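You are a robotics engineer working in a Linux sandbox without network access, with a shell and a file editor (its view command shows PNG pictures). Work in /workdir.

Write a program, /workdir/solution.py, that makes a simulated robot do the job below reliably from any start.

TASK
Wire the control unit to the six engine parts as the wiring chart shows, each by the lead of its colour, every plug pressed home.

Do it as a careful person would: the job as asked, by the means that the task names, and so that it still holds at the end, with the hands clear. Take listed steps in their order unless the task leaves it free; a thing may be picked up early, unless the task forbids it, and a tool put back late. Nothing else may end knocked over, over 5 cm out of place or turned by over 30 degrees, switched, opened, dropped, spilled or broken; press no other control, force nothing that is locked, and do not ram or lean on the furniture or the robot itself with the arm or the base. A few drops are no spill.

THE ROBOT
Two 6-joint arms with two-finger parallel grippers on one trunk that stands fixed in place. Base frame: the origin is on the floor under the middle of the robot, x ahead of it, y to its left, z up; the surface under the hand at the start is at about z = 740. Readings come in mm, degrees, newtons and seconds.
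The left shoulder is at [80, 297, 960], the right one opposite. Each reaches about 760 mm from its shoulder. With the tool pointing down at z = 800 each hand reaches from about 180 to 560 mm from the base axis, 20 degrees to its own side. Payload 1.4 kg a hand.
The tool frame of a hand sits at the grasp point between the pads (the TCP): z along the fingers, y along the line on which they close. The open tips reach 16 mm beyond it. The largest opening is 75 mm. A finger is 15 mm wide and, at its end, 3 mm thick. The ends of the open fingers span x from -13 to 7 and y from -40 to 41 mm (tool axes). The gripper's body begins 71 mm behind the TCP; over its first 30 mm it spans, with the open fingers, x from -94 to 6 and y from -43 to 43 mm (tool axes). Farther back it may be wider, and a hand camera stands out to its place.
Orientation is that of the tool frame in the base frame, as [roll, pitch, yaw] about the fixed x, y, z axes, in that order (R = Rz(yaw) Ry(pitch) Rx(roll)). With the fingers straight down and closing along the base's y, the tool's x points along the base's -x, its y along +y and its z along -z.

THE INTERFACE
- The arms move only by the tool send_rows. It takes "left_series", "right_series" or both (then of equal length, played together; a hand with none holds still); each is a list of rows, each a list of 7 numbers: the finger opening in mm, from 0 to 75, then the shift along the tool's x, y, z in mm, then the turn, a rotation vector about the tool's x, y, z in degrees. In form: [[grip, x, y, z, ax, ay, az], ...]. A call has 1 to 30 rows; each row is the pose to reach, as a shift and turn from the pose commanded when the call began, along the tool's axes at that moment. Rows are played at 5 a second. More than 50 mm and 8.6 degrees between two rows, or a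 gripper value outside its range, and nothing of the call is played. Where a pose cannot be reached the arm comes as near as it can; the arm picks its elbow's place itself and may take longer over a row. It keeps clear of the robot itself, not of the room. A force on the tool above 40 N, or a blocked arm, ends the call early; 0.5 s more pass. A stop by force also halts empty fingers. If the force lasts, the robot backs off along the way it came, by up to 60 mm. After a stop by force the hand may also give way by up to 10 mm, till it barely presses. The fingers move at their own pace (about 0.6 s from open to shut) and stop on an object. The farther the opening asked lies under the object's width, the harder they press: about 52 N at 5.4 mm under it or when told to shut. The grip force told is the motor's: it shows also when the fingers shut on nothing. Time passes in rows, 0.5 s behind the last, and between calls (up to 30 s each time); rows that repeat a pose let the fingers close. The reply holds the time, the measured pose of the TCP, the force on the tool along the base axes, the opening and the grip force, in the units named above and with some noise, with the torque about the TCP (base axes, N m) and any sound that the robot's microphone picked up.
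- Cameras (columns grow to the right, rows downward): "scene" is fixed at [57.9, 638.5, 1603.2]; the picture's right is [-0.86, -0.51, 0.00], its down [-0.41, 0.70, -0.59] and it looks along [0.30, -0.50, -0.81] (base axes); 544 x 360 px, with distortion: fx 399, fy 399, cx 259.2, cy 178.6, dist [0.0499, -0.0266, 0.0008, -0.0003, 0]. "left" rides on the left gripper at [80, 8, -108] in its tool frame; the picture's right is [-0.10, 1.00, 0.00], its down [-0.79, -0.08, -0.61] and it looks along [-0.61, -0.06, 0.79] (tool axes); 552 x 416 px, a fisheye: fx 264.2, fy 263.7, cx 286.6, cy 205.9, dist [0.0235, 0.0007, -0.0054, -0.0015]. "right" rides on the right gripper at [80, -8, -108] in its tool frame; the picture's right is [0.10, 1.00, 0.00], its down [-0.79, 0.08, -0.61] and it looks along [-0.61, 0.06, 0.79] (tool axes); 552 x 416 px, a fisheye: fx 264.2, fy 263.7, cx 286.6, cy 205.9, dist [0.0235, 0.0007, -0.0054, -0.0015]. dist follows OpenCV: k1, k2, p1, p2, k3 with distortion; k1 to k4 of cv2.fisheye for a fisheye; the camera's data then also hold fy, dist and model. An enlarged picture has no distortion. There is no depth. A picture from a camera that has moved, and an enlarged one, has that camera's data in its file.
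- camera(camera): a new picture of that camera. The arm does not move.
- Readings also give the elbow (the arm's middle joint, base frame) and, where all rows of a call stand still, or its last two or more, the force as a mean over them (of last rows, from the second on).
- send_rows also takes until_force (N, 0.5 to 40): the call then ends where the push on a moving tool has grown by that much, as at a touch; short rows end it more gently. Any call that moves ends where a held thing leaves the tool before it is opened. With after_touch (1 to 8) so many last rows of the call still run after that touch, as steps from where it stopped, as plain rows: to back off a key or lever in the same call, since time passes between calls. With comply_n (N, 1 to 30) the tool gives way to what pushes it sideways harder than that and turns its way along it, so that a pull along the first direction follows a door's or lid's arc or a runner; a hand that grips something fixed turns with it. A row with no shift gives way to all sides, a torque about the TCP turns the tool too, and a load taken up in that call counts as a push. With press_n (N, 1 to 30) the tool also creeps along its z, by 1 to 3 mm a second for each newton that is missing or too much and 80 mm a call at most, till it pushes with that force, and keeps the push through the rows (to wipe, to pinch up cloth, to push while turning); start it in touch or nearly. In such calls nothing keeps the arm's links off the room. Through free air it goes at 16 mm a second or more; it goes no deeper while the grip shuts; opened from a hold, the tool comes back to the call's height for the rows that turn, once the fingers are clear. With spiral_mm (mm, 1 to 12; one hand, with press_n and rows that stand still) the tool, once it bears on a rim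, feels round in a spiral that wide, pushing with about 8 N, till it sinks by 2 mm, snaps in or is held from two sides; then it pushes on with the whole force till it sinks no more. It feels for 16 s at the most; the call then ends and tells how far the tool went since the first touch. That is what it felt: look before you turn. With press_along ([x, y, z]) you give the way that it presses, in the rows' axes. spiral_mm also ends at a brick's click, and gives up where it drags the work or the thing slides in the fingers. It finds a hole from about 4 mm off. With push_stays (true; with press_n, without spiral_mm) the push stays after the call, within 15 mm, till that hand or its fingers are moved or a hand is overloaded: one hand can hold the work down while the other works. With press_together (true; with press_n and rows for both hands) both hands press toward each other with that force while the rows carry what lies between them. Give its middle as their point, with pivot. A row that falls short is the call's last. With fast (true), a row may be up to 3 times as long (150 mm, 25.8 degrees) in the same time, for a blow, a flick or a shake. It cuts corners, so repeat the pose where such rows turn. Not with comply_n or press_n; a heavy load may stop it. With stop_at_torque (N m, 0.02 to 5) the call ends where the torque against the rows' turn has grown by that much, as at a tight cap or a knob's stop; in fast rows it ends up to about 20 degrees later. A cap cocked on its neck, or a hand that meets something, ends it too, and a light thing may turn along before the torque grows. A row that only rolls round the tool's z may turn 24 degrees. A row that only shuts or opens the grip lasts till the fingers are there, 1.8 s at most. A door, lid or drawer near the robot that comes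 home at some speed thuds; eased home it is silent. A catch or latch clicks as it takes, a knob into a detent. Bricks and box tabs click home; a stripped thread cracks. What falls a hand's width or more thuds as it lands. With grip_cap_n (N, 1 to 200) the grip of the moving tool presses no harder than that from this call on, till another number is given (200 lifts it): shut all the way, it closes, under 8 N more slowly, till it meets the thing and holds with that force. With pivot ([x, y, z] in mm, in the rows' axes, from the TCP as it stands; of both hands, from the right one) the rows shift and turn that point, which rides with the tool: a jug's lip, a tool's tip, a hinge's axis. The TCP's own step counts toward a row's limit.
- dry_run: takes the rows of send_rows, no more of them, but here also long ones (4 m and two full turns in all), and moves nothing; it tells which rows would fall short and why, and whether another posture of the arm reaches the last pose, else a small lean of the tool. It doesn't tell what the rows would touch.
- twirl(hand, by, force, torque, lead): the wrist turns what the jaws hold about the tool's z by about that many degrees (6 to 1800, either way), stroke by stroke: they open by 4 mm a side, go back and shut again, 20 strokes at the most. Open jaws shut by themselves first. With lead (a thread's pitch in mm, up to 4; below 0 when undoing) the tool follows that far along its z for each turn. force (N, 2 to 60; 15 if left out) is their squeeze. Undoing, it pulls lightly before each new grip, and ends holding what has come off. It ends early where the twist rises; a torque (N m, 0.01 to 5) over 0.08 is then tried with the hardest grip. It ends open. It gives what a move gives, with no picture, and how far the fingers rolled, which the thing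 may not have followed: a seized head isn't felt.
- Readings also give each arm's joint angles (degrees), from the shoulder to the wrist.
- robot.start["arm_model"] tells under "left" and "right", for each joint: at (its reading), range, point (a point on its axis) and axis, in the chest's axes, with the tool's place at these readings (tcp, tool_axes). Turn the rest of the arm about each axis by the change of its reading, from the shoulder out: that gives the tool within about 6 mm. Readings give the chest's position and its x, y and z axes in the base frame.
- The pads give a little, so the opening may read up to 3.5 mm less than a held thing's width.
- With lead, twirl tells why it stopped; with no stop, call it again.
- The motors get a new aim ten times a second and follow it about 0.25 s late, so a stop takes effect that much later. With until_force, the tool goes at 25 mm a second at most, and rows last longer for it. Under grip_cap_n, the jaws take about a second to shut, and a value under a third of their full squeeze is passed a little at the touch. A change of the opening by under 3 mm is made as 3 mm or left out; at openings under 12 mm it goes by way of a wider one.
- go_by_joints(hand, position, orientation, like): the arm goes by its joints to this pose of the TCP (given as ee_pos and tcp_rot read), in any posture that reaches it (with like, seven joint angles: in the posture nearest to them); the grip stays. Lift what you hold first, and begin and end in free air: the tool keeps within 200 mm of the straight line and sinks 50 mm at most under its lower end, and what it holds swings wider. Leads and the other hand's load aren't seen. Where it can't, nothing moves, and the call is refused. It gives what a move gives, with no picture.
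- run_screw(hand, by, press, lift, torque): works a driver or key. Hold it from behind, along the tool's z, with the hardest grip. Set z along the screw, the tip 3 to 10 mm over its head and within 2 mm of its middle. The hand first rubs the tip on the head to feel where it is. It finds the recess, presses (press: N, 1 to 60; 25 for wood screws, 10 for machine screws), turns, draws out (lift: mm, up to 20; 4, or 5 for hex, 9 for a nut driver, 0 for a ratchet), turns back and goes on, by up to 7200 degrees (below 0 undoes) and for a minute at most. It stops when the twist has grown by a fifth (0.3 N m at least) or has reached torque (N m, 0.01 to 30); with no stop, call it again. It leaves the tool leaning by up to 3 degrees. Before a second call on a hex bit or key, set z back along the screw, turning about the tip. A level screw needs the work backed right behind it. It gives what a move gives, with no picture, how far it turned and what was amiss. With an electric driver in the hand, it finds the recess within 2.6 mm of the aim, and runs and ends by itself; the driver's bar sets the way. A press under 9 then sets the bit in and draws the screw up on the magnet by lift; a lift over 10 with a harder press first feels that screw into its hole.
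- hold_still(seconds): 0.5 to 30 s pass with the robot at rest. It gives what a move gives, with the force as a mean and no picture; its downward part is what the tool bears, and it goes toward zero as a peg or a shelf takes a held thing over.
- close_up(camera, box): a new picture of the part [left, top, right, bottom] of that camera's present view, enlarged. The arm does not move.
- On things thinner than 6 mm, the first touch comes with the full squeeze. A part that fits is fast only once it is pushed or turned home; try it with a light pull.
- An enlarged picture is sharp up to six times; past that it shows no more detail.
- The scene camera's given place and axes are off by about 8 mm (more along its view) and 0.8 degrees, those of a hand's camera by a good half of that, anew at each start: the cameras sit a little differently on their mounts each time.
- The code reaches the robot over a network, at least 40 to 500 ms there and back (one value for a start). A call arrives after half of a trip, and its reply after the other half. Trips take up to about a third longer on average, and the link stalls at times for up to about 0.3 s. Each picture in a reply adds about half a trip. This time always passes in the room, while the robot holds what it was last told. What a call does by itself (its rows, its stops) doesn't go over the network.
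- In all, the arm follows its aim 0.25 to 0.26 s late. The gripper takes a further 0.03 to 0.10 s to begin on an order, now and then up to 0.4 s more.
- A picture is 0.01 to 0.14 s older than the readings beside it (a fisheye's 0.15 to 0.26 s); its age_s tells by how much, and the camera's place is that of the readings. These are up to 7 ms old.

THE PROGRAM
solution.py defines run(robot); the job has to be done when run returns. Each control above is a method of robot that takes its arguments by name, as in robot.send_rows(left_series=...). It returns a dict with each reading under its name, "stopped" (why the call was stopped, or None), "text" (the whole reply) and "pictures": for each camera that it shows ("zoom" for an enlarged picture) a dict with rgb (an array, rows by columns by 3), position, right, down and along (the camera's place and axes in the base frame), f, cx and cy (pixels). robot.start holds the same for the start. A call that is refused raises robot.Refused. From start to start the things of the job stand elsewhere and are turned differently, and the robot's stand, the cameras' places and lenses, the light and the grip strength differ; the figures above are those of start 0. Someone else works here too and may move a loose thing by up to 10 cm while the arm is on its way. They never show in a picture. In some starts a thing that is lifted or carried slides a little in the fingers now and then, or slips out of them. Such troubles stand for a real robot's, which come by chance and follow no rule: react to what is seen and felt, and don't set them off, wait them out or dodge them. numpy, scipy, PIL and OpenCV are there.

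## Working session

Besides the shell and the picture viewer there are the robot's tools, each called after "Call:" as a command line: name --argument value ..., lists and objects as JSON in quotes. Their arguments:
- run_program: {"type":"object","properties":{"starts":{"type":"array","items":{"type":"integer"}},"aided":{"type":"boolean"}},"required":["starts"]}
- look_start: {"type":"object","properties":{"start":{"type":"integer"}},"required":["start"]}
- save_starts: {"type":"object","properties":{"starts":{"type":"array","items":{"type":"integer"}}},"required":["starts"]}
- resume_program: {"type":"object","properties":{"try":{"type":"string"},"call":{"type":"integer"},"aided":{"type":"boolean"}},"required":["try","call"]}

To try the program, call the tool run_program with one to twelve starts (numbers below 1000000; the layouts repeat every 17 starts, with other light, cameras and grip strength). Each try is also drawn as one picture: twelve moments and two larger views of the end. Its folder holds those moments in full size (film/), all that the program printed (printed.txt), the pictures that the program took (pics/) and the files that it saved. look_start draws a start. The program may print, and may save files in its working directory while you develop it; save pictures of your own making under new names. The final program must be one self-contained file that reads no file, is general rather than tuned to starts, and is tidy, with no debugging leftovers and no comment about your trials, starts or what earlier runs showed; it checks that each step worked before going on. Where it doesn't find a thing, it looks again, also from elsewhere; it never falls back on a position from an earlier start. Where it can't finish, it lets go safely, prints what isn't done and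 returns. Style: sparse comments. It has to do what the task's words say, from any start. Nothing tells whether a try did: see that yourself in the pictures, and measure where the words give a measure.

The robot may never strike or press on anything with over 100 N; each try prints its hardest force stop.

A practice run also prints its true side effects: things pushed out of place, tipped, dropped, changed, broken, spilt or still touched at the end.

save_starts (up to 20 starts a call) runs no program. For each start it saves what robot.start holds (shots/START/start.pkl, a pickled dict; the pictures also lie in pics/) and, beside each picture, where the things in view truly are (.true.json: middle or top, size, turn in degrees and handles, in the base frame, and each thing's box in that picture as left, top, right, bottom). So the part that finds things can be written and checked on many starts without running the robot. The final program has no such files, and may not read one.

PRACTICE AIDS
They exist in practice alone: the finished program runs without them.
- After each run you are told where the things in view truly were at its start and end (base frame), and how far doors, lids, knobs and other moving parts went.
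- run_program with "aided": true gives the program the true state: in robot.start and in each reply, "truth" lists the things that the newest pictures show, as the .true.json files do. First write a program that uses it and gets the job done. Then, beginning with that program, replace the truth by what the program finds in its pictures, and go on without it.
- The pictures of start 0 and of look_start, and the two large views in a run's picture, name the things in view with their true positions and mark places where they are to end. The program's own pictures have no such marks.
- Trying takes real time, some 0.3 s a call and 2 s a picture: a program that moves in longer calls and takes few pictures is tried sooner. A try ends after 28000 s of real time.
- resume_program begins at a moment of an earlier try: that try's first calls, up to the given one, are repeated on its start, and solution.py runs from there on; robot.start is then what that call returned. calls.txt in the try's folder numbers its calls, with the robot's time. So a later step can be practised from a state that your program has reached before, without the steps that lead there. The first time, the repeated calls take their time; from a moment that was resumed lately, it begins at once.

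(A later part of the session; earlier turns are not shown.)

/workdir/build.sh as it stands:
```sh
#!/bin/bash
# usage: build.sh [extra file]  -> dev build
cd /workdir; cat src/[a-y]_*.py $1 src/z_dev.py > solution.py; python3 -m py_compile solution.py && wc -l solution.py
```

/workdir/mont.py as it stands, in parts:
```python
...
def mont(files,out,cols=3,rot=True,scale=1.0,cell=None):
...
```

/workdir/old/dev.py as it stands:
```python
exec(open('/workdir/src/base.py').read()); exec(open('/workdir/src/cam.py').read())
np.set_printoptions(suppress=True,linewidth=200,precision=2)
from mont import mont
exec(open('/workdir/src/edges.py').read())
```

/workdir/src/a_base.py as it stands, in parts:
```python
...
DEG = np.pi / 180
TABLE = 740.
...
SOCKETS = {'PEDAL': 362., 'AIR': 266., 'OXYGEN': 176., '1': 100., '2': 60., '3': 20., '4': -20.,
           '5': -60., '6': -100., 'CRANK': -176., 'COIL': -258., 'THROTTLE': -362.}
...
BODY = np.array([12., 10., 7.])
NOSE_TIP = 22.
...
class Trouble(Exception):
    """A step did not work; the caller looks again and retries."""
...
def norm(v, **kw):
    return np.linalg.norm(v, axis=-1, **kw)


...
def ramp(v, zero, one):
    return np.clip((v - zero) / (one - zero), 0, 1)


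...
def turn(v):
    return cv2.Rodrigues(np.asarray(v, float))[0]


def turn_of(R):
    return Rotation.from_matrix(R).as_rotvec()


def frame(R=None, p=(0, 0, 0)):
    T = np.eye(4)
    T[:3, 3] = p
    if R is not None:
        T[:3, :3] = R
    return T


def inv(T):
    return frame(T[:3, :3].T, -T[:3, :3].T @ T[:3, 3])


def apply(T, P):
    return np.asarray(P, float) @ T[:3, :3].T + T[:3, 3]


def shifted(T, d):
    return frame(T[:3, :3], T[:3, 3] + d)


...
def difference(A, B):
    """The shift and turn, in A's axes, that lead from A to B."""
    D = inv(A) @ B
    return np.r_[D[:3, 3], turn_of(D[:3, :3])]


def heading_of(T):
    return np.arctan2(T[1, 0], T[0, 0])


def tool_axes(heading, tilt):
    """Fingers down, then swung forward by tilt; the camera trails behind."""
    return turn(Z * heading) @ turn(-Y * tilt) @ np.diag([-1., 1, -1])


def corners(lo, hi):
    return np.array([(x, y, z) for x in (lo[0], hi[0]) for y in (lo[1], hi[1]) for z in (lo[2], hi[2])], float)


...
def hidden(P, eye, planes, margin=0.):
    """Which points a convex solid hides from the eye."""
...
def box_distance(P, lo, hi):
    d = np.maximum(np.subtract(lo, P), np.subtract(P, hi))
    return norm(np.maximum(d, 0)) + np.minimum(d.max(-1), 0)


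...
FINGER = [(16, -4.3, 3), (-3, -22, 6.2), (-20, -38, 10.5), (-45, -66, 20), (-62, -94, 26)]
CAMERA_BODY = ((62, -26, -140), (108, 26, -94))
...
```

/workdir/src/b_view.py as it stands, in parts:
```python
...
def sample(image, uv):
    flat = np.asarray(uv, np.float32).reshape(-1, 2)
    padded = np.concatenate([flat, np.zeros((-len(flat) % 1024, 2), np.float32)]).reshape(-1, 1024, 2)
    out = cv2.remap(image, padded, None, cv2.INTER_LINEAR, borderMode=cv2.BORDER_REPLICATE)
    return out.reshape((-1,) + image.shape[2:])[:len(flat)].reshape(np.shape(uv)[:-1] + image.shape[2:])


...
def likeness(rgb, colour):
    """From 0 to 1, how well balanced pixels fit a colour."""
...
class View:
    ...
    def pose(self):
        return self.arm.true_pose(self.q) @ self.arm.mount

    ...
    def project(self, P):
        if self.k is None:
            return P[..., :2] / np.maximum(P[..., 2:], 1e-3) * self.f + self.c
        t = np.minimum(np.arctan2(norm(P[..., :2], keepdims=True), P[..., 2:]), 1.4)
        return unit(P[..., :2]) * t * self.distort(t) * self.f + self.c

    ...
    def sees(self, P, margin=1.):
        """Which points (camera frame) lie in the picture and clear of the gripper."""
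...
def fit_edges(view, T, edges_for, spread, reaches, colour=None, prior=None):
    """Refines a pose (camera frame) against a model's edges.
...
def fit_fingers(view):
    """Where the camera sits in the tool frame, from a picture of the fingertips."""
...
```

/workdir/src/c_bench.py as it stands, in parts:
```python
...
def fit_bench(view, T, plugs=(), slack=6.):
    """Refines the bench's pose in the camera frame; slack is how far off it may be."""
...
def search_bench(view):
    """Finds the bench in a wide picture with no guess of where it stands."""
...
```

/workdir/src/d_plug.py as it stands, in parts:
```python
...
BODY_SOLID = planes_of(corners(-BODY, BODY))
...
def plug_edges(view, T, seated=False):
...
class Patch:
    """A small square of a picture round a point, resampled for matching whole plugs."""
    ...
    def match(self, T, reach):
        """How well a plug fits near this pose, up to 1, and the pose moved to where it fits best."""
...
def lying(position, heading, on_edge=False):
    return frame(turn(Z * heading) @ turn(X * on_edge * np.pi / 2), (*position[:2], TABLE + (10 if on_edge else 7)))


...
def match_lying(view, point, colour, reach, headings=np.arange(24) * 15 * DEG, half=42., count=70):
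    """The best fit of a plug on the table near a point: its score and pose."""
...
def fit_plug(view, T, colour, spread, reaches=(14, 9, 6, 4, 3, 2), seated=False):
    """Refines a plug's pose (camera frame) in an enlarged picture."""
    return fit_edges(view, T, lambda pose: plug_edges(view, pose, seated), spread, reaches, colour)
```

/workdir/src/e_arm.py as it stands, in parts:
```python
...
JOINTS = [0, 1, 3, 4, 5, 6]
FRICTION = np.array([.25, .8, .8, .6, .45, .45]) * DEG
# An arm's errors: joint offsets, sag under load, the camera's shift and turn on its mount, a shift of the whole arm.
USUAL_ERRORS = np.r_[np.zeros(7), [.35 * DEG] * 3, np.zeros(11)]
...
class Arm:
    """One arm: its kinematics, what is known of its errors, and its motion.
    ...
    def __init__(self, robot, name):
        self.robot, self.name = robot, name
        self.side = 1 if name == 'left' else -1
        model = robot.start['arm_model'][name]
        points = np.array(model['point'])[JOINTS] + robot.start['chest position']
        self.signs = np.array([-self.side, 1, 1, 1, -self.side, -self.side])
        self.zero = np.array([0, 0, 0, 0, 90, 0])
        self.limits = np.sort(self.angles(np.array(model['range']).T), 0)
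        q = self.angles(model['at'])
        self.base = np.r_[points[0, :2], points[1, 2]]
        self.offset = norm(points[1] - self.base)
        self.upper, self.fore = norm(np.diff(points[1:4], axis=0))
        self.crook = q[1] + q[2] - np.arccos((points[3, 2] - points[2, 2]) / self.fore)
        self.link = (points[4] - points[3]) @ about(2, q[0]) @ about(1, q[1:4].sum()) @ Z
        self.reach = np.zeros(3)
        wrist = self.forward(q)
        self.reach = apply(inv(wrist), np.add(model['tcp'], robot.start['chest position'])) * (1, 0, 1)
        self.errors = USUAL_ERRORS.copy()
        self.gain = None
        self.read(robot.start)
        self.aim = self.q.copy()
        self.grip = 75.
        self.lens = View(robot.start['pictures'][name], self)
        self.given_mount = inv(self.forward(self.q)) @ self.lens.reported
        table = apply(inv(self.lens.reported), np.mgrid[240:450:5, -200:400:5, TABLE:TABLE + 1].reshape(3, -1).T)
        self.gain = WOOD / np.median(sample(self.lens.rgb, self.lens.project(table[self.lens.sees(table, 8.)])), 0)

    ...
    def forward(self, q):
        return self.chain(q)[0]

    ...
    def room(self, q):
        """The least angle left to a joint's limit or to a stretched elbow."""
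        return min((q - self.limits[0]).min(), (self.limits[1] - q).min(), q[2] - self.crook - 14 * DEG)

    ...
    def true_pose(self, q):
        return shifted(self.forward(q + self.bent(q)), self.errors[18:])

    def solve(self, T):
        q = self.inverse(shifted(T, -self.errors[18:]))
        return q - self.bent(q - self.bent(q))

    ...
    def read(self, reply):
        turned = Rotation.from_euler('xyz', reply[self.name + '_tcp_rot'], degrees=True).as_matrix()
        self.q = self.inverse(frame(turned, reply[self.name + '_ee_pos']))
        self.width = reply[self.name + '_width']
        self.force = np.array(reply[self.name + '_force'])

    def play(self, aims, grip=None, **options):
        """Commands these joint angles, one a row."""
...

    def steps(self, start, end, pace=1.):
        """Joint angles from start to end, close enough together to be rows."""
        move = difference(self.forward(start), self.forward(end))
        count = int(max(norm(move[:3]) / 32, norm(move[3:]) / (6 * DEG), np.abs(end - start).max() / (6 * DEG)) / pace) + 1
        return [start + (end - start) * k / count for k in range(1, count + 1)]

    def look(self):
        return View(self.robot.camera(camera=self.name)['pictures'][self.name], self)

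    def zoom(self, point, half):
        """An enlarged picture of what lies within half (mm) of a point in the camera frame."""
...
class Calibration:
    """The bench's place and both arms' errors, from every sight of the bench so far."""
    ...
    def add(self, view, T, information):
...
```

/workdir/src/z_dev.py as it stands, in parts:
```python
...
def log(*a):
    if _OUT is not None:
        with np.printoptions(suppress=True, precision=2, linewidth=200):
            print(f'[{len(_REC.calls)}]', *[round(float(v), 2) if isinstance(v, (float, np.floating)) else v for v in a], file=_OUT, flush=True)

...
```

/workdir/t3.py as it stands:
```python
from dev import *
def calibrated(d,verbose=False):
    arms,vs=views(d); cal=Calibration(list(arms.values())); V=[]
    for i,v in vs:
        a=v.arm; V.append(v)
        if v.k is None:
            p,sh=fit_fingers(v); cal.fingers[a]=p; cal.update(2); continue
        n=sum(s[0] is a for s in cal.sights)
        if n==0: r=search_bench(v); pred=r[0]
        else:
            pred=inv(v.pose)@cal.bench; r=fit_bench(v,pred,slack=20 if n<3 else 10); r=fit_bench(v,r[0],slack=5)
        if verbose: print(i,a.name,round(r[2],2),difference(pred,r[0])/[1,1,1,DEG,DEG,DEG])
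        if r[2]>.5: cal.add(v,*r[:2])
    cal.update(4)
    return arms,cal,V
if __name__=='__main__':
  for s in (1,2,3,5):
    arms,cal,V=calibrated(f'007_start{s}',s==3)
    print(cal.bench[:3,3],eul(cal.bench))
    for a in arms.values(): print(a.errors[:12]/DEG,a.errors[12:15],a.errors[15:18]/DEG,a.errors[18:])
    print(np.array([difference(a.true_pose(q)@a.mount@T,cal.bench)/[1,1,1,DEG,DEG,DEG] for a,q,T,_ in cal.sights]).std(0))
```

```bash
cd /workdir; cat runs/008_start3/out.txt
```

```text
[1] lag [ 0.32  0.44  0.91 -0.66 -0.22  0.43]
[2] ramp 0.15 [-0.13 -0.4  -0.62  0.43  0.24 -0.45] [ 0.1 -0.7  1.5]
[3] ramp 0.3 [-0.11 -0.1  -0.54  0.48  0.21 -0.41] [ 2.1 -1.6  1.8]
[4] ramp 0.45 [ 0.01  0.08 -0.22  0.38  0.27  0.15] [-0.3 -1.   1.2]
[5] ramp 0.6 [0.48 0.11 0.31 0.29 0.52 0.32] [ 0.6 -1.2  0.7]
[6] ramp 0.75 [0.45 0.5  0.25 0.9  0.48 0.26] [-2.2 -0.6 -0.3]
[7] ramp 0.9 [0.53 0.44 0.52 0.76 0.64 0.49] [-0.9  0.4  1.1]
[8] ramp 1.05 [0.71 0.53 0.56 0.83 0.67 0.63] [ 1.1 -1.   0.5]
[9] ramp 1.2 [0.97 0.62 1.18 1.06 1.06 1.  ] [-2.3  0.4  0.1]
[10] ramp 1.35 [1.15 0.74 1.13 1.48 1.21 1.02] [-1.1 -0.6  0. ]
[11] ramp 1.5 [1.33 0.92 1.27 1.5  1.46 1.32] [-2.2 -0.1  0.4]
[12] ramp 1.35 [1.34 0.87 1.33 1.49 1.47 1.33] [-1.8 -0.1  0.3]
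[13] ramp 1.2 [1.29 0.9  1.25 1.45 1.42 1.29] [-1.8  0.7 -1.1]
[14] ramp 1.05 [0.93 0.84 1.2  1.31 1.2  1.  ] [ 2.2 -0.5  0.3]
[15] ramp 0.9 [0.92 0.87 1.16 1.26 1.02 1.09] [-1.9  0.9 -0.9]
[16] ramp 0.75 [0.86 0.93 1.   1.36 0.99 1.03] [ 0.2  0.9 -0.1]
[17] ramp 0.6 [0.81 0.81 1.08 0.91 0.86 1.05] [0.5 0.4 0.3]
[18] ramp 0.45 [0.59 0.86 0.94 0.97 0.55 0.68] [ 0.1 -0.2 -0.7]
[19] ramp 0.3 [0.56 0.73 1.01 0.63 0.5  0.61] [ 3.3  0.5 -0.2]
[20] ramp 0.15 [0.49 0.81 0.8  0.66 0.48 0.65] [-0.4  1.  -2.3]
[21] ramp 0.0 [0.13 0.66 0.5  0.24 0.26 0.18] [-1.1 -0.7 -1.8]
[22] ramp -0.15 [0.02 0.51 0.47 0.24 0.16 0.11] [ 0.5  1.1 -1.9]
[23] ramp -0.3 [-0.24  0.33  0.1   0.13 -0.14  0.14] [ 1.8  1.3 -0.5]
[24] ramp -0.45 [-0.27  0.41 -0.39  0.13 -0.16 -0.16] [ 0.4 -0.3 -0.8]
[25] ramp -0.6 [-0.43  0.44 -0.65  0.18 -0.29 -0.28] [-1.9  1.8 -2.3]
[26] ramp -0.75 [-0.63  0.31 -0.71 -0.19 -0.54 -0.71] [ 0.1  0.5 -2.4]
[27] ramp -0.9 [-0.74  0.08 -0.8  -0.17 -0.58 -0.76] [3.  0.9 0. ]
[28] ramp -1.05 [-0.8  -0.37 -0.77 -1.11 -0.61 -0.67] [ 3.4  0.2 -0.2]
[29] ramp -1.2 [-0.94 -0.38 -0.77 -1.12 -0.91 -0.96] [ 2.7  0.5 -0.1]
[30] ramp -1.35 [-0.96 -0.55 -0.8  -1.12 -0.97 -0.94] [ 0.8 -0.2 -0.4]
[31] ramp -1.5 [-1.28 -0.61 -1.09 -1.14 -1.16 -1.31] [ 4.7 -0.5 -0.9]
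[32] hold [-1.29 -0.58 -1.11 -1.15 -1.17 -1.32]
[33] hold [-1.32 -0.57 -1.21 -1.05 -1.18 -1.34]
Traceback (most recent call last):
  File "solution.py", line 815, in run
    _run(_REC)
    ~~~~^^^^^^
  File "solution.py", line 780, in run
    a.play([q+sg*2*DEG]*2)
    ~~~~~~^^^^^^^^^^^^^^^^
  File "solution.py", line 681, in play
    reply = self.robot.send_rows(**{self.name + '_series': rows}, **options)
  File "solution.py", line 802, in call
    r = getattr(s.robot, name)(**kw)
Refused: row 1 steps farther than a row can; nothing moved
[34] cpu 0.12
```

```bash
cd /workdir; cat > exp/e4.py <<'E'
def run(robot):
    arms=[Arm(robot,h) for h in('left','right')]
    a=arms[0]; rng=np.random.default_rng(0)
    T=frame(tool_axes(0,30*DEG),(480,200,900))
    q=a.solve(T); s=a.steps(a.aim,q); a.play(s+s[-1:]*2,20)
    D=np.array([.4,.75,.7,.6,.45,.45])*DEG; P=np.array([1,1,-1,1,-1,1])
    for amp,lo,n,dec in ((2,0,8,1),(2,.5,14,1),(3,.5,20,1),(1.6,.4,12,2),(1.6,.4,24,2),(1.3,.5,8,2),(1.5,.5,18,3)):
      R=[];Q=[]
      for rep in range(6):
        off=rng.choice([-1,1],6)*1.3*DEG
        rows=[q+off*.5,q+off,q+off,q+off*.3]+[q+D*P*(amp+(lo-amp)*(k//dec)/(n//dec-1))*(-1)**(k//dec+1) for k in range(n)]+[q]
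        a.play(rows); R.append(a.pose[:3,3]-T[:3,3]); Q.append((a.q-q)/DEG)
      log('dither',amp,lo,n,dec,np.mean(R,0),np.std(R,0),np.mean(Q,0),np.std(Q,0))
    R=[]
    for k in range(6):
        r=robot.hold_still(seconds=.5); a.read(r); v=a.look()
        R.append(np.r_[r['left_ee_pos'],r['left_tcp_rot'],v.reported[:3,3],turn_of(v.reported[:3,:3])/DEG,np.array(r['left_joint angles'])[JOINTS]])
    log(np.array(R))
E
./build.sh exp/e4.py
```

```text
823 solution.py
```

Call:
run_program --starts '[3]'

```text
start 3: the program ran to its end; ended at 201 s after 55 calls; force stops 0; side effects: none; picture: runs/009_start3/film.png
truly, at the start (base frame, mm): blue lead middle [426.0, -199.0, 743.0]; blue plug middle [422.0, -68.0, 747.0], turned -3.0 degrees; blue plug middle [459.0, -76.0, 747.0], turned -9.0 degrees; red lead middle [429.0, 94.0, 743.0]; red plug middle [411.0, 222.0, 747.0], turned -2.0 degrees; red plug middle [457.0, 221.0, 747.0], turned -2.0 degrees; yellow lead middle [359.0, -187.0, 744.0]; yellow plug middle [319.0, -60.0, 747.0], turned 11.0 degrees; yellow plug middle [363.0, -60.0, 747.0], turned 12.0 degrees; green lead middle [332.0, 506.0, 743.0]; green plug middle [305.0, 379.0, 747.0], turned 178.0 degrees; green plug middle [351.0, 377.0, 747.0], turned 178.0 degrees; orange lead middle [284.0, 277.0, 743.0]; orange plug middle [310.0, 150.0, 747.0], turned -158.0 degrees; orange plug middle [353.0, 167.0, 747.0], turned -158.0 degrees; white lead middle [383.0, 439.0, 743.0]
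truly, at the end (base frame, mm): blue lead middle [426.0, -199.0, 743.0]; blue plug middle [422.0, -68.0, 747.0], turned -3.0 degrees; blue plug middle [459.0, -76.0, 747.0], turned -9.0 degrees; red lead middle [429.0, 94.0, 743.0]; red plug middle [411.0, 222.0, 747.0], turned -2.0 degrees; red plug middle [457.0, 221.0, 747.0], turned -2.0 degrees; yellow lead middle [359.0, -187.0, 744.0]; yellow plug middle [319.0, -60.0, 747.0], turned 11.0 degrees; yellow plug middle [363.0, -60.0, 747.0], turned 12.0 degrees; green lead middle [332.0, 506.0, 743.0]; green plug middle [305.0, 379.0, 747.0], turned 178.0 degrees; green plug middle [351.0, 377.0, 747.0], turned 178.0 degrees; orange lead middle [284.0, 277.0, 743.0]; orange plug middle [310.0, 150.0, 747.0], turned -158.0 degrees; orange plug middle [353.0, 167.0, 747.0], turned -158.0 degrees; white lead middle [383.0, 439.0, 743.0]
```

```bash
cd /workdir; cat runs/009_start3/out.txt
```

```text
[7] dither 2 0 8 1 [-0.7  -0.24 -2.01] [1.2  0.79 1.83] [-0.05  0.27 -0.01  0.1   0.01 -0.03] [0.12 0.18 0.31 0.21 0.06 0.15]
[13] dither 2 0.5 14 1 [-0.85  0.34 -2.15] [0.75 0.66 1.42] [0.03 0.24 0.05 0.09 0.05 0.07] [0.06 0.06 0.28 0.21 0.07 0.04]
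[19] dither 3 0.5 20 1 [-1.17 -0.16 -1.7 ] [0.43 0.6  0.86] [-0.06  0.12  0.14  0.06 -0.02 -0.03] [0.07 0.17 0.2  0.16 0.06 0.1 ]
[25] dither 1.6 0.4 12 2 [-0.69 -0.86 -0.52] [0.29 0.65 1.09] [-0.11  0.03  0.04  0.06  0.05 -0.07] [0.09 0.17 0.13 0.18 0.1  0.13]
[31] dither 1.6 0.4 24 2 [-0.4   0.31 -1.81] [1.   0.79 1.72] [ 0.06  0.21  0.05 -0.01  0.09  0.02] [0.11 0.09 0.22 0.11 0.1  0.12]
[37] dither 1.3 0.5 8 2 [-0.32 -0.23 -1.71] [0.68 0.48 1.48] [-0.03  0.27 -0.07  0.09  0.   -0.09] [0.13 0.15 0.13 0.12 0.16 0.12]
[43] dither 1.5 0.5 18 3 [-0.84  0.34 -2.1 ] [0.9  0.91 1.84] [ 0.01  0.14  0.24 -0.13 -0.    0.01] [0.13 0.17 0.19 0.09 0.11 0.17]
[55] [[ 480.9   199.6   899.7  -180.     30.2  -179.8   357.3   206.4   953.4    89.82   80.26   57.02   15.     20.5   101.1    29.1    97.6    13.2 ]
 [ 480.9   199.6   899.7  -180.     30.2  -179.8   357.3   206.4   953.4    89.82   80.26   57.03   15.     20.5   101.1    29.1    97.6    13.2 ]
 [ 481.    199.6   899.8  -180.     30.2  -179.8   357.3   206.4   953.5    89.81   80.24   57.03   15.     20.5   101.1    29.1    97.6    13.2 ]
 [ 481.    199.4   899.8  -180.     30.2  -179.8   357.3   206.3   953.5    89.81   80.23   57.03   15.     20.5   101.1    29.1    97.6    13.3 ]
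 [ 481.    199.5   899.9  -180.     30.2  -179.8   357.3   206.3   953.6    89.8    80.23   57.03   15.     20.5   101.1    29.1    97.6    13.2 ]
 [ 481.1   199.5   900.    180.     30.3  -179.8   357.4   206.3   953.6    89.8    80.22   57.03   15.     20.4   101.1    29.1    97.6    13.2 ]]
[55] cpu 0.45
```

```bash
cd /workdir; cat > exp/e4.py <<'E'
def run(robot):
    arms=[Arm(robot,h) for h in('left','right')]
    a=arms[0]; rng=np.random.default_rng(0)
    T=frame(tool_axes(0,30*DEG),(480,200,900))
    q=a.solve(T); s=a.steps(a.aim,q); a.play(s+s[-1:]*2,20)
    for name,back,prof in (('x20 fast',20,(.5,0,0)),('x20 slow',20,(.8,.6,.4,.2,0)),('x12 one',12,(0,)),('x30',30,(.6,.3,.1,0))):
      R=[];Q=[]
      for rep in range(7):
        d=rng.normal(0,1.,3); Tn=shifted(T,d)
        at=lambda k: a.solve(shifted(Tn,-X*back*k))
        a.play([at(.5),at(1),at(1),at(1)]+[at(k) for k in prof]); R.append(a.pose[:3,3]-Tn[:3,3]); Q.append((a.q-a.aim)/DEG)
      log(name,np.mean(R,0),np.std(R,0),np.mean(Q,0),np.std(Q,0))
    P=np.array([-1,-1,1,1,1,1])*DEG
    for name,back,prof in (('j2 fast',2,(.5,0,0)),('j2 slow',2,(.8,.6,.4,.2,0)),('j1.5 one',1.5,(0,))):
      R=[];Q=[]
      for rep in range(7):
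        d=rng.normal(0,1.,3); Tn=shifted(T,d)
        at=lambda k: a.solve(Tn)+P*back*k
        a.play([at(.5),at(1),at(1),at(1)]+[at(k) for k in prof]); R.append(a.pose[:3,3]-Tn[:3,3]); Q.append((a.q-a.aim)/DEG)
      log(name,np.mean(R,0),np.std(R,0),np.mean(Q,0),np.std(Q,0))
E
./build.sh exp/e4.py
```

```text
825 solution.py
```

Call:
run_program --starts '[3]'

```text
start 3: the program ran to its end; ended at 101 s after 50 calls; force stops 0; side effects: none; picture: runs/010_start3/film.png
truly, at the start (base frame, mm): blue lead middle [426.0, -199.0, 743.0]; blue plug middle [422.0, -68.0, 747.0], turned -3.0 degrees; blue plug middle [459.0, -76.0, 747.0], turned -9.0 degrees; red lead middle [429.0, 94.0, 743.0]; red plug middle [411.0, 222.0, 747.0], turned -2.0 degrees; red plug middle [457.0, 221.0, 747.0], turned -2.0 degrees; yellow lead middle [359.0, -187.0, 744.0]; yellow plug middle [319.0, -60.0, 747.0], turned 11.0 degrees; yellow plug middle [363.0, -60.0, 747.0], turned 12.0 degrees; green lead middle [332.0, 506.0, 743.0]; green plug middle [305.0, 379.0, 747.0], turned 178.0 degrees; green plug middle [351.0, 377.0, 747.0], turned 178.0 degrees; orange lead middle [284.0, 277.0, 743.0]; orange plug middle [310.0, 150.0, 747.0], turned -158.0 degrees; orange plug middle [353.0, 167.0, 747.0], turned -158.0 degrees; white lead middle [383.0, 439.0, 743.0]
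truly, at the end (base frame, mm): blue lead middle [426.0, -199.0, 743.0]; blue plug middle [422.0, -68.0, 747.0], turned -3.0 degrees; blue plug middle [459.0, -76.0, 747.0], turned -9.0 degrees; red lead middle [429.0, 94.0, 743.0]; red plug middle [411.0, 222.0, 747.0], turned -2.0 degrees; red plug middle [457.0, 221.0, 747.0], turned -2.0 degrees; yellow lead middle [359.0, -187.0, 744.0]; yellow plug middle [319.0, -60.0, 747.0], turned 11.0 degrees; yellow plug middle [363.0, -60.0, 747.0], turned 12.0 degrees; green lead middle [332.0, 506.0, 743.0]; green plug middle [305.0, 379.0, 747.0], turned 178.0 degrees; green plug middle [351.0, 377.0, 747.0], turned 178.0 degrees; orange lead middle [284.0, 277.0, 743.0]; orange plug middle [310.0, 150.0, 747.0], turned -158.0 degrees; orange plug middle [353.0, 167.0, 747.0], turned -158.0 degrees; white lead middle [383.0, 439.0, 743.0]
```

```bash
cd /workdir; cat runs/010_start3/out.txt
```

```text
[8] x20 fast [-1.05 -1.58  1.98] [0.79 1.   0.7 ] [-0.27 -0.62  0.55 -0.4  -0.16 -0.32] [0.09 0.14 0.27 0.15 0.09 0.09]
[15] x20 slow [-1.9  -0.86  0.98] [0.32 0.24 0.65] [-0.26 -0.61  0.71 -0.36 -0.3  -0.36] [0.04 0.08 0.1  0.08 0.01 0.04]
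[22] x12 one [-2.34 -0.37  2.87] [0.64 0.58 0.35] [-0.23 -0.94  0.75 -0.21 -0.32 -0.25] [0.08 0.13 0.18 0.1  0.04 0.09]
[29] x30 [-2.04 -1.07  1.35] [0.47 0.44 0.84] [-0.33 -0.67  0.72 -0.34 -0.42 -0.45] [0.05 0.11 0.19 0.19 0.07 0.05]
[36] j2 fast [-4.81 -1.7   1.44] [0.9  1.04 0.81] [-0.25 -0.84  0.73  0.28  0.47  0.44] [0.14 0.28 0.36 0.36 0.1  0.16]
[43] j2 slow [-4.76 -1.7   0.85] [0.68 0.25 0.94] [-0.25 -0.76  0.77  0.2   0.49  0.53] [0.06 0.14 0.19 0.25 0.11 0.1 ]
[50] j1.5 one [-4.17 -1.73  0.13] [1.18 0.92 1.59] [-0.25 -0.51  0.56  0.28  0.41  0.44] [0.14 0.16 0.35 0.27 0.1  0.13]
[50] cpu 0.33
```

```bash
cd /workdir; cat > t10.py <<'E'
from t3 import *
BOX=[((8,-400,-42),(125,400,-34)),((14,-125,-34),(110,125,36)),((45,-115,36),(110,115,48)),((14,330,-34),(18,394,33)),
((45,345,-34),(95,379,125)),((30,230,-34),(110,302,50)),((30,160,-34),(100,192,50)),((30,-195,-34),(100,-157,55)),((30,-290,-34),(100,-226,65)),((20,-400,-34),(110,-324,52)),((150,-200,-42),(160,200,60))]
ims=[]
arms,cal,V=calibrated('007_start3')
for v,box in ((V[2],(230,80,552,260)),(V[4],(230,60,552,240)),(V[6],(230,60,552,240)),(V[10+1],(30,70,352,250)),(V[10+4],(0,70,322,250)),(V[15],(30,70,352,250))):
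    im=cv2.resize(np.clip(v.rgb[...,::-1],0,255).astype(np.uint8),None,fx=2.4,fy=2.4,interpolation=cv2.INTER_CUBIC); T=inv(v.pose)@cal.bench
    for lo,hi in BOX:
        c=corners(lo,hi)
        for i in range(8):
            for b in (1,2,4):
                if not i&b: cv2.polylines(im,[((v.project(apply(T,np.linspace(c[i],c[i|b],12)))+.5)*2.4).astype(np.int32)],False,(255,0,255),1)
    ims.append(im[int(box[1]*2.4):int(box[3]*2.4),int(box[0]*2.4):int(box[2]*2.4)])
mont(ims,'v/m.png',2)
E
python3 t10.py
```

```text
(no output)
```

View /workdir/v/m.png

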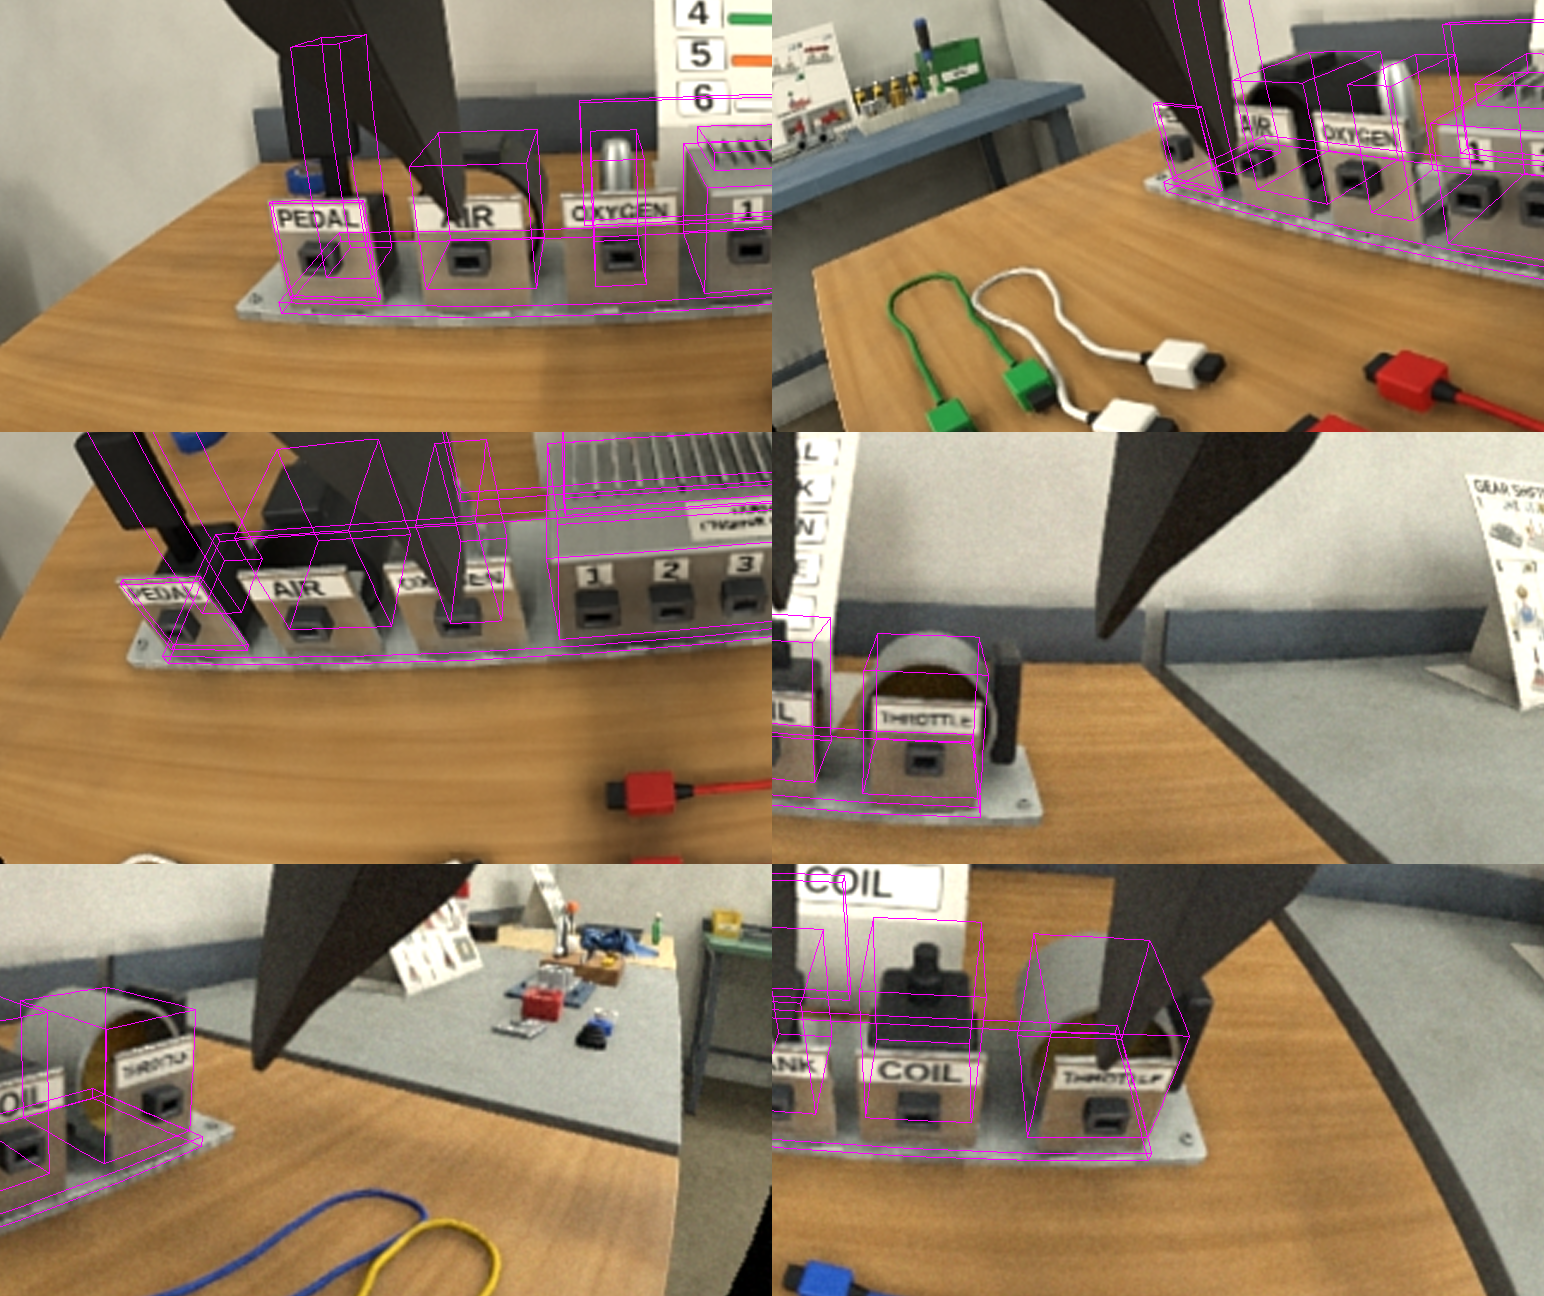

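```bash
cd /workdir; python3 - <<'E'
s=open('src/e_arm.py').read()
s=s.replace("FRICTION = np.array([.25, .8, .8, .6, .45, .45]) * DEG\n","FRICTION = np.array([.26, .62, .62, .36, .4, .38]) * DEG\n")
s=s.replace("        self.grip = 75.\n","        self.grip = 75.\n        self.way, self.lag = np.zeros(6), np.array([-FRICTION, FRICTION])\n")
old=s[s.index("    def steps(self"):s.index("    def look(self")]
new='''    def steps(self, start, end, stride):
        """Joint angles from start to end, with the tool moving by stride (mm) at most."""
        move = difference(self.forward(start), self.forward(end))
        count = int(max(norm(move[:3]), 300 * norm(move[3:]), 300 * np.abs(end - start).max()) / stride) + 1
        return [start + (end - start) * k / count for k in range(1, count + 1)]

    def follow(self, path, grip=None, stride=30., rest=0):
        """Moves through these joint angles, aiming ahead by what friction holds each joint back."""
        aims, at = [], self.q
        for q in path:
            moved = np.abs(q - at)
            self.way = np.where(moved > .12 * DEG, np.sign(q - at), self.way)
            lag = np.where(self.way > 0, self.lag[1], self.lag[0]) * np.abs(self.way)
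            aims += [step + lag for step in self.steps(at, q, stride)]
            at = q
        aims = self.steps(self.aim, aims[0], 36) + aims[1:] + aims[-1:] * rest
        reply = self.play(aims, grip)
        if stride < 8:
            index = (self.way > 0).astype(int), np.arange(6)
            self.lag[index] += .3 * np.clip(self.aim - self.q - self.lag[index], -.4 * DEG, .4 * DEG) * (moved > .7 * DEG)
        return reply

    def glide(self, *poses, grip=None, stride=4.):
        path = [self.solve(T) for T in poses]
        if min(self.room(q) for q in path) < -2 * DEG:
            raise Trouble(f'the {self.name} arm cannot reach that far')
        return self.follow(path, grip, stride)

    def set_grip(self, grip):
        return self.play([self.aim] * 4, grip)

'''
s=s.replace(old,new)
open('src/e_arm.py','w').write(s)
E
cat > src/f_room.py <<'E'
# ---------------------------------------------------------------- what the hands must keep clear of

BENCH_BOXES = [((8, -445, -42), (125, 445, -34)), ((14, -400, -34), (120, 400, 35)), ((20, -420, -34), (120, 400, 54)),
               ((30, -290, -34), (100, -226, 68)), ((36, 336, -34), (100, 392, 128)), ((140, -230, -42), (300, 230, 500))]
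BENCH_BOXES += [((0, y - 12, -9), (14, y + 12, 9)) for y in SOCKETS.values()]
ROBOT_BOX = ((-300, -430, 0), (135, 430, 925))


def gripper_points(width):
    """Points on the hand's surface, fingertips first."""
    points = []
    for z in (16, 11, 5, -3, -12, -20, -32, -45, -54, -62):
        far, thick = (np.interp(-z, [-cut[0] for cut in FINGER], [cut[k] for cut in FINGER]) for k in (1, 2))
        points += [(x, side * (width / 2 + y), z) for side in (1, -1) for y in (0, thick)
                   for x in np.linspace(7, far, 3 if z > -15 else 6)]
    for (x0, y0, z0), (x1, y1, z1) in (((-94, -44, -210), (7, 44, -70)), CAMERA_BODY):
        points += list(np.mgrid[x0:x1:5j, y0:y1:5j, z0:z1:5j].reshape(3, -1).T)
    return np.array(points)


class Room:
    """The fixed things round the hands, and the plugs that are home."""

    def __init__(self, calibration):
        self.calibration, self.seated, self.hands = calibration, {}, {}

    @property
    def bench(self):
        return self.calibration.bench

    def socket(self, name, gap=0.):
        """A plug's pose with its body this far from the socket."""
        return self.bench @ frame(p=(-BODY[0] - gap, SOCKETS[name], 0))

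    def seated_plugs(self):
        return [frame(p=(-BODY[0], SOCKETS[name], 0)) for name in self.seated]

    def hand(self, T, width):
        if width not in self.hands:
            self.hands[width] = gripper_points(width)
        return apply(T, self.hands[width])

    def clearance(self, T, width):
        """The gap between the hand and all but the table."""
        points = self.hand(T, round(width))
        gap = min(box_distance(points, *ROBOT_BOX).min(), points[np.flatnonzero(points[:, 2] == points[:, 2])[200:], 2].min() - TABLE - 4)
        if self.bench is None:
            return gap
        points = apply(inv(self.bench), points)
        points = points[points[:, 0] > -90]
        if not len(points):
            return min(gap, 40)
        boxes = np.array(BENCH_BOXES + [((-36, SOCKETS[name] - 10, -7), (0, SOCKETS[name] + 10, 7)) for name in self.seated])
        return min(gap, 40, box_distance(points[:, None], boxes[:, 0], boxes[:, 1]).min())

    def route(self, arm, goal, width, height):
        """Joint angles that lead to the goal over a safe height."""
        start, end = arm.pose, arm.solve(goal)
        needed = min(12, self.clearance(start, width) - 1, self.clearance(goal, width) - 1)
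        routes = []
        for level in height + np.array([0, 40, 90, 150]):
            for back in (0, 35, 80):
                path = [arm.q]
                for T in (start, goal):
                    rise = max(TABLE + level - T[2, 3], 0)
                    near = self.bench is not None and apply(inv(self.bench), T[:3, 3])[0] > -120
                    q = arm.solve(shifted(T, Z * rise - X * back * near))
                    if (rise or back * near) and arm.room(q) > 0:
                        path.append(q)
                path.append(end)
                poses = [arm.true_pose(q) for a, b in zip(path, path[1:]) for q in arm.steps(a, b, 20)]
                lowest = min(start[2, 3], goal[2, 3], TABLE + height - 20) - 2
                margin = min(min(self.clearance(T, width) - needed, T[2, 3] - lowest) for T in poses)
                if margin >= 0:
                    return path[1:]
                routes.append((margin, path[1:]))
        margin, path = max(routes, key=lambda route: route[0])
        if margin < -6:
            raise Trouble(f'no clear way for the {arm.name} arm')
        return path


E
python3 - <<'E'
s=open('/workdir/src/f_room.py').read()
s=s.replace("points[np.flatnonzero(points[:, 2] == points[:, 2])[200:], 2].min() - TABLE - 4","points[-250:, 2].min() - TABLE - 4")
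s=s.replace('"""The gap between the hand and all but the table."""','"""The gap between the hand and the room; the fingers alone may come down to the table."""')
open('/workdir/src/f_room.py','w').write(s)
E
cat > src/g_find.py <<'E'
# ---------------------------------------------------------------- finding loose plugs

CELL = 2.
CELLS = np.moveaxis(np.mgrid[150:620:CELL, -520:720:CELL], 0, -1)


def disc(radius):
    r = int(radius / CELL + 1)
    weights = ramp(norm(np.moveaxis(np.mgrid[-r:r + 1, -r:r + 1], 0, -1)) * CELL, radius + 1, radius - 1)
    return (weights / weights.sum()).astype(np.float32)


class Overview:
    """A wide picture laid flat on the table."""

    def __init__(self, view, room):
        self.view = view
        camera = view.pose
        points = np.dstack([CELLS, np.full(CELLS.shape[:2], TABLE + 7)])
        inside = apply(inv(camera), points)
        self.rgb = sample(view.rgb, view.project(inside))
        coarse, eye = apply(inv(room.bench), points[::2, ::2]), apply(inv(room.bench), camera[:3, 3])
        seen = view.sees(inside[::2, ::2], 3.) & (norm(inside[::2, ::2]) < 620) & (coarse[..., 0] < 10)
        for plug in room.seated_plugs():
            seen &= ~hidden(coarse - plug[:3, 3], eye - plug[:3, 3], BODY_SOLID, 3.)
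        self.seen = seen.repeat(2, 0).repeat(2, 1)[:CELLS.shape[0], :CELLS.shape[1]]

    def blobs(self, colour):
        """Plug-sized patches of a colour: how full each is, and where."""
        mask = (likeness(self.rgb, colour) * self.seen).astype(np.float32)
        full = cv2.filter2D(mask, -1, disc(10)) - .6 * np.maximum(cv2.filter2D(mask, -1, disc(34)) - .3, 0)
        full = cv2.GaussianBlur(full, (0, 0), 1.5)
        rows, columns = np.nonzero((full == cv2.dilate(full, np.ones((15, 15), np.uint8))) & (full > .36))
        return sorted(((full[r, c], np.r_[CELLS[r, c], TABLE + 7]) for r, c in zip(rows, columns)), key=lambda blob: -blob[0])


def upright(T):
    """The same plug, with whichever face is up taken as its top."""
    return T if T[2, 2] >= 0 else T @ frame(turn(X * np.pi))


def inspect(arm, point, colour, reach, headings=np.arange(24) * 15 * DEG):
    """Takes an enlarged picture of a loose plug; returns its score and pose."""
    camera = arm.pose @ arm.mount
    view = arm.zoom(apply(inv(camera), point), 36 + reach)
    score, T = match_lying(view, point, colour, reach, headings, half=34. + reach)
    size = view.f[0] / norm(T[:3, 3] - camera[:3, 3])
    start = inv(camera) @ T
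    fit, _, share = fit_plug(view, start, colour, [3, 3, 3, .15, .12, .15], size * np.array([2.4, 1.6, 1, .7, .5, .35]).clip(2 / size))
    fit = upright(camera @ fit)
    log('inspect', colour, 'score', score, 'share', share, T[:3, 3], heading_of(T) / DEG, T[2, 2], '->', fit[:3, 3], Rotation.from_matrix(fit[:3, :3]).as_euler('xyz', degrees=True))
    return score, share, T, fit


E
cat > exp/e5.py <<'E'
def grasp_of(tilt, reverse=False, lean=0.):
    """The tool's pose in the frame of the plug that it holds."""
    R = turn(X * lean) @ tool_axes(np.pi * reverse, tilt)
    tips = np.array([(x, y, 16) for x in (7, -4.3) for y in (-17, 17)]) @ R.T
    middle = R @ (0, 0, 9.)
    return frame(R, (-1.5 - middle[0], -middle[1], -BODY[2] + 1.2 - tips[:, 2].min()))

class Job:
    def __init__(self, robot):
        self.robot = robot
        self.arms = [Arm(robot, name) for name in ('left', 'right')]
        self.calibration = Calibration(self.arms)
        self.room = Room(self.calibration)
        self.parked = set()

    def travel(self, arm, goal, grip=None, height=85.):
        for other in self.arms:
            if other is not arm and other not in self.parked:
                self.park(other)
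        self.parked.discard(arm)
        if arm.room(arm.solve(goal)) < 0:
            raise Trouble(f'the {arm.name} arm cannot reach that far')
        return arm.follow(self.room.route(arm, goal, max(arm.width, grip or 0), height), grip, rest=1)

    def park(self, arm):
        goal = frame(tool_axes(25 * DEG * arm.side, 12 * DEG), (290, 440 * arm.side, 1010))
        arm.follow(self.room.route(arm, goal, arm.width, 150))
        self.parked.add(arm)

    def sight(self, arm, slack):
        view = arm.look()
        if not self.calibration.count(arm):
            T, information, share = search_bench(view) or (None, None, 0)
        else:
            T = fit_bench(view, inv(view.pose) @ self.room.bench, self.room.seated_plugs(), slack)[0]
            T, information, share = fit_bench(view, T, self.room.seated_plugs(), 4)
        if share > .45:
            if self.room.bench is not None: log('sight', share, difference(self.room.bench, view.pose @ T) / (1, 1, 1, DEG, DEG, DEG))
            self.calibration.add(view, T, information)
        return share

    def calibrate(self, arm):
        s = arm.side
        self.travel(arm, frame(tool_axes(0, 38 * DEG), (350, 50 + 100 * s, 945)), 75)
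        self.sight(arm, 20)
        place, share = fit_fingers(arm.zoom(apply(inv(arm.mount), (0, 0, 5)), 55))
        self.calibration.fingers[arm] = place
        for p, heading, tilt, slack in (((-180, 200 * s, 150), 0, 42, 20), ((-130, -30 * s, 120), 45, 40, 12), ((-130, 30 * s, 120), -45, 40, 8), ((-100, 110 * s, 180), 0, 15, 8)):
            p = apply(self.room.bench, p) - Y * (self.room.bench[1, 3] - 150 * s) * .5
            self.travel(arm, frame(tool_axes(heading * DEG, tilt * DEG), p))
            self.sight(arm, slack)

    def survey(self, arm, colour, y):
        self.travel(arm, frame(tool_axes(0, 14 * DEG), (self.room.bench[0, 3] - 200, y, 985)), 75)
        over = Overview(arm.look(), self.room)
        blobs = over.blobs(colour); log('blobs', colour, blobs)
        return [inspect(arm, p, colour, 12) for _, p in blobs[:3]]

    def pick(self, arm, T, colour, G):
        self.travel(arm, shifted(T @ G, Z * 45), 34)
        score, share, _, T = inspect(arm, T[:3, 3], colour, 12)
        T = lying(T[:3, 3], heading_of(T))
        arm.glide(shifted(T @ G, Z * 18), stride=7)
        score, share, _, T = inspect(arm, T[:3, 3], colour, 6)
        T = lying(T[:3, 3], heading_of(T))
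        arm.glide(T @ G)
        log('down', difference(T @ G, arm.pose) / (1, 1, 1, DEG, DEG, DEG), arm.pose[:3, 3] - (T @ G)[:3, 3], arm.force)
        r = arm.set_grip(0); log('grip', arm.width, r[arm.name + '_gripper_force'], arm.force)
        arm.glide(shifted(T @ G, Z * 40), stride=7)
        return self.held(arm, arm.zoom(apply(inv(arm.mount), inv(G)[:3, 3]), 40), colour, inv(G))

    def held(self, arm, view, colour, H):
        T = inv(arm.mount) @ H
        score, start = Patch(view, T[:3, 3], colour).match(T, 6)
        fit, _, share = fit_edges(view, start, lambda pose: plug_edges(view, pose), [4, .7, 4, .02, .1, .02], (14, 9, 6, 4, 3, 2), colour, T)
        log('held', score, share, difference(T, fit) / (1, 1, 1, DEG, DEG, DEG))
        return arm.mount @ fit

    def aim(self, arm, colour, name, H, bench):
        camera = arm.pose @ arm.mount
        middle = (apply(inv(camera) @ bench, (0, SOCKETS[name], 4)) + apply(inv(arm.mount) @ H, (0, 0, 0))) / 2
        view = arm.zoom(middle, 42)
        H = self.held(arm, view, colour, H)
        T, _, share = fit_bench(view, inv(camera) @ bench, self.room.seated_plugs() + [inv(bench) @ arm.pose @ H], 2.5)
        mouth = frame(p=(0, SOCKETS[name], 0))
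        log('bench', share, difference(bench @ mouth, camera @ T @ mouth) / (1, 1, 1, DEG, DEG, DEG))
        bench = frame(bench[:3, :3], (camera @ T @ mouth)[:3, 3]) @ inv(mouth)
        log('nose', difference(bench @ mouth, arm.pose @ H @ frame(p=X * NOSE_TIP)) / (1, 1, 1, DEG, DEG, DEG), arm.force)
        return H, bench

    def line_up(self, arm, colour, name, H):
        self.travel(arm, self.room.socket(name, 55) @ inv(H))
        self.sight(arm, 5)
        bench = self.room.bench
        for gap in (36, 22, 14):
            H, bench = self.aim(arm, colour, name, H, bench)
            arm.glide(bench @ frame(p=(-BODY[0] - gap, SOCKETS[name], 0)) @ inv(H), stride=3)
        return self.aim(arm, colour, name, H, bench)

def run(robot):
    job = Job(robot); L, R = job.arms
    job.calibrate(L)
    found = job.survey(L, 'white', 250)
    T = min((f[3] for f in found if f[0] > .4), key=lambda T: T[0, 3])
    H = job.pick(L, T, 'white', grasp_of(30 * DEG))
    H, bench = job.line_up(L, 'white', '6', H)
    goal = bench @ frame(p=(-BODY[0], SOCKETS['6'], 0)) @ inv(H)
    for d in (-9, -5, 0, 5, 10, 15):
        r = L.glide(shifted(goal, X * d), stride=3)
        log('push', d, (L.aim - L.q) / DEG, L.force, r['left_ft_torque'], r['text'][-200:])
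        job.aim(L, 'white', '6', H, bench)
    L.look(); robot.camera(camera='scene')
E
./build.sh exp/e5.py
```

```text
1079 solution.py
```

Call:
run_program --starts '[0]'

```text
start 0: the program ran to its end; ended at 34 s after 17 calls; force stops 0; side effects: none; picture: runs/011_start0/film.png
truly, at the start (base frame, mm): blue lead middle [372.0, -159.0, 743.0]; blue plug middle [356.0, -31.0, 747.0], turned -3.0 degrees; blue plug middle [402.0, -33.0, 747.0], turned -3.0 degrees; red lead middle [444.0, 46.0, 743.0]; red plug middle [372.0, 155.0, 747.0], turned 23.0 degrees; red plug middle [414.0, 173.0, 747.0], turned 23.0 degrees; yellow lead middle [289.0, -153.0, 743.0]; yellow plug middle [265.0, -25.0, 747.0], turned 0.0 degrees; yellow plug middle [311.0, -25.0, 747.0], turned 0.0 degrees; green lead middle [248.0, 459.0, 743.0]; green plug middle [246.0, 329.0, 747.0], turned -171.0 degrees; green plug middle [291.0, 336.0, 747.0], turned -171.0 degrees; orange lead middle [279.0, 235.0, 743.0]; orange plug middle [258.0, 128.0, 747.0], turned 170.0 degrees; orange plug middle [304.0, 120.0, 747.0], turned 170.0 degrees; white lead middle [377.0, 429.0, 743.0]
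truly, at the end (base frame, mm): blue lead middle [372.0, -159.0, 743.0]; blue plug middle [356.0, -31.0, 747.0], turned -3.0 degrees; blue plug middle [402.0, -33.0, 747.0], turned -3.0 degrees; red lead middle [444.0, 46.0, 743.0]; red plug middle [372.0, 155.0, 747.0], turned 23.0 degrees; red plug middle [414.0, 173.0, 747.0], turned 23.0 degrees; yellow lead middle [289.0, -153.0, 743.0]; yellow plug middle [265.0, -25.0, 747.0], turned 0.0 degrees; yellow plug middle [311.0, -25.0, 747.0], turned 0.0 degrees; green lead middle [248.0, 459.0, 743.0]; green plug middle [246.0, 329.0, 747.0], turned -171.0 degrees; green plug middle [291.0, 336.0, 747.0], turned -171.0 degrees; orange lead middle [279.0, 235.0, 743.0]; orange plug middle [258.0, 128.0, 747.0], turned 170.0 degrees; orange plug middle [304.0, 120.0, 747.0], turned 170.0 degrees; white lead middle [377.0, 429.0, 743.0]
Traceback (most recent call last):
  File "solution.py", line 1074, in run
    _run(_REC)
    ~~~~^^^^^^
  File "solution.py", line 1034, in run
    H = job.pick(L, T, 'white', grasp_of(30 * DEG))
  File "solution.py", line 989, in pick
    self.travel(arm, shifted(T @ G, Z * 45), 34)
    ~~~~~~~~~~~^^^^^^^^^^^^^^^^^^^^^^^^^^^^^^^^^
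  File "solution.py", line 951, in travel
    raise Trouble(f'the {arm.name} arm cannot reach that far')
<run_path>.Trouble: the left arm cannot reach that far
```

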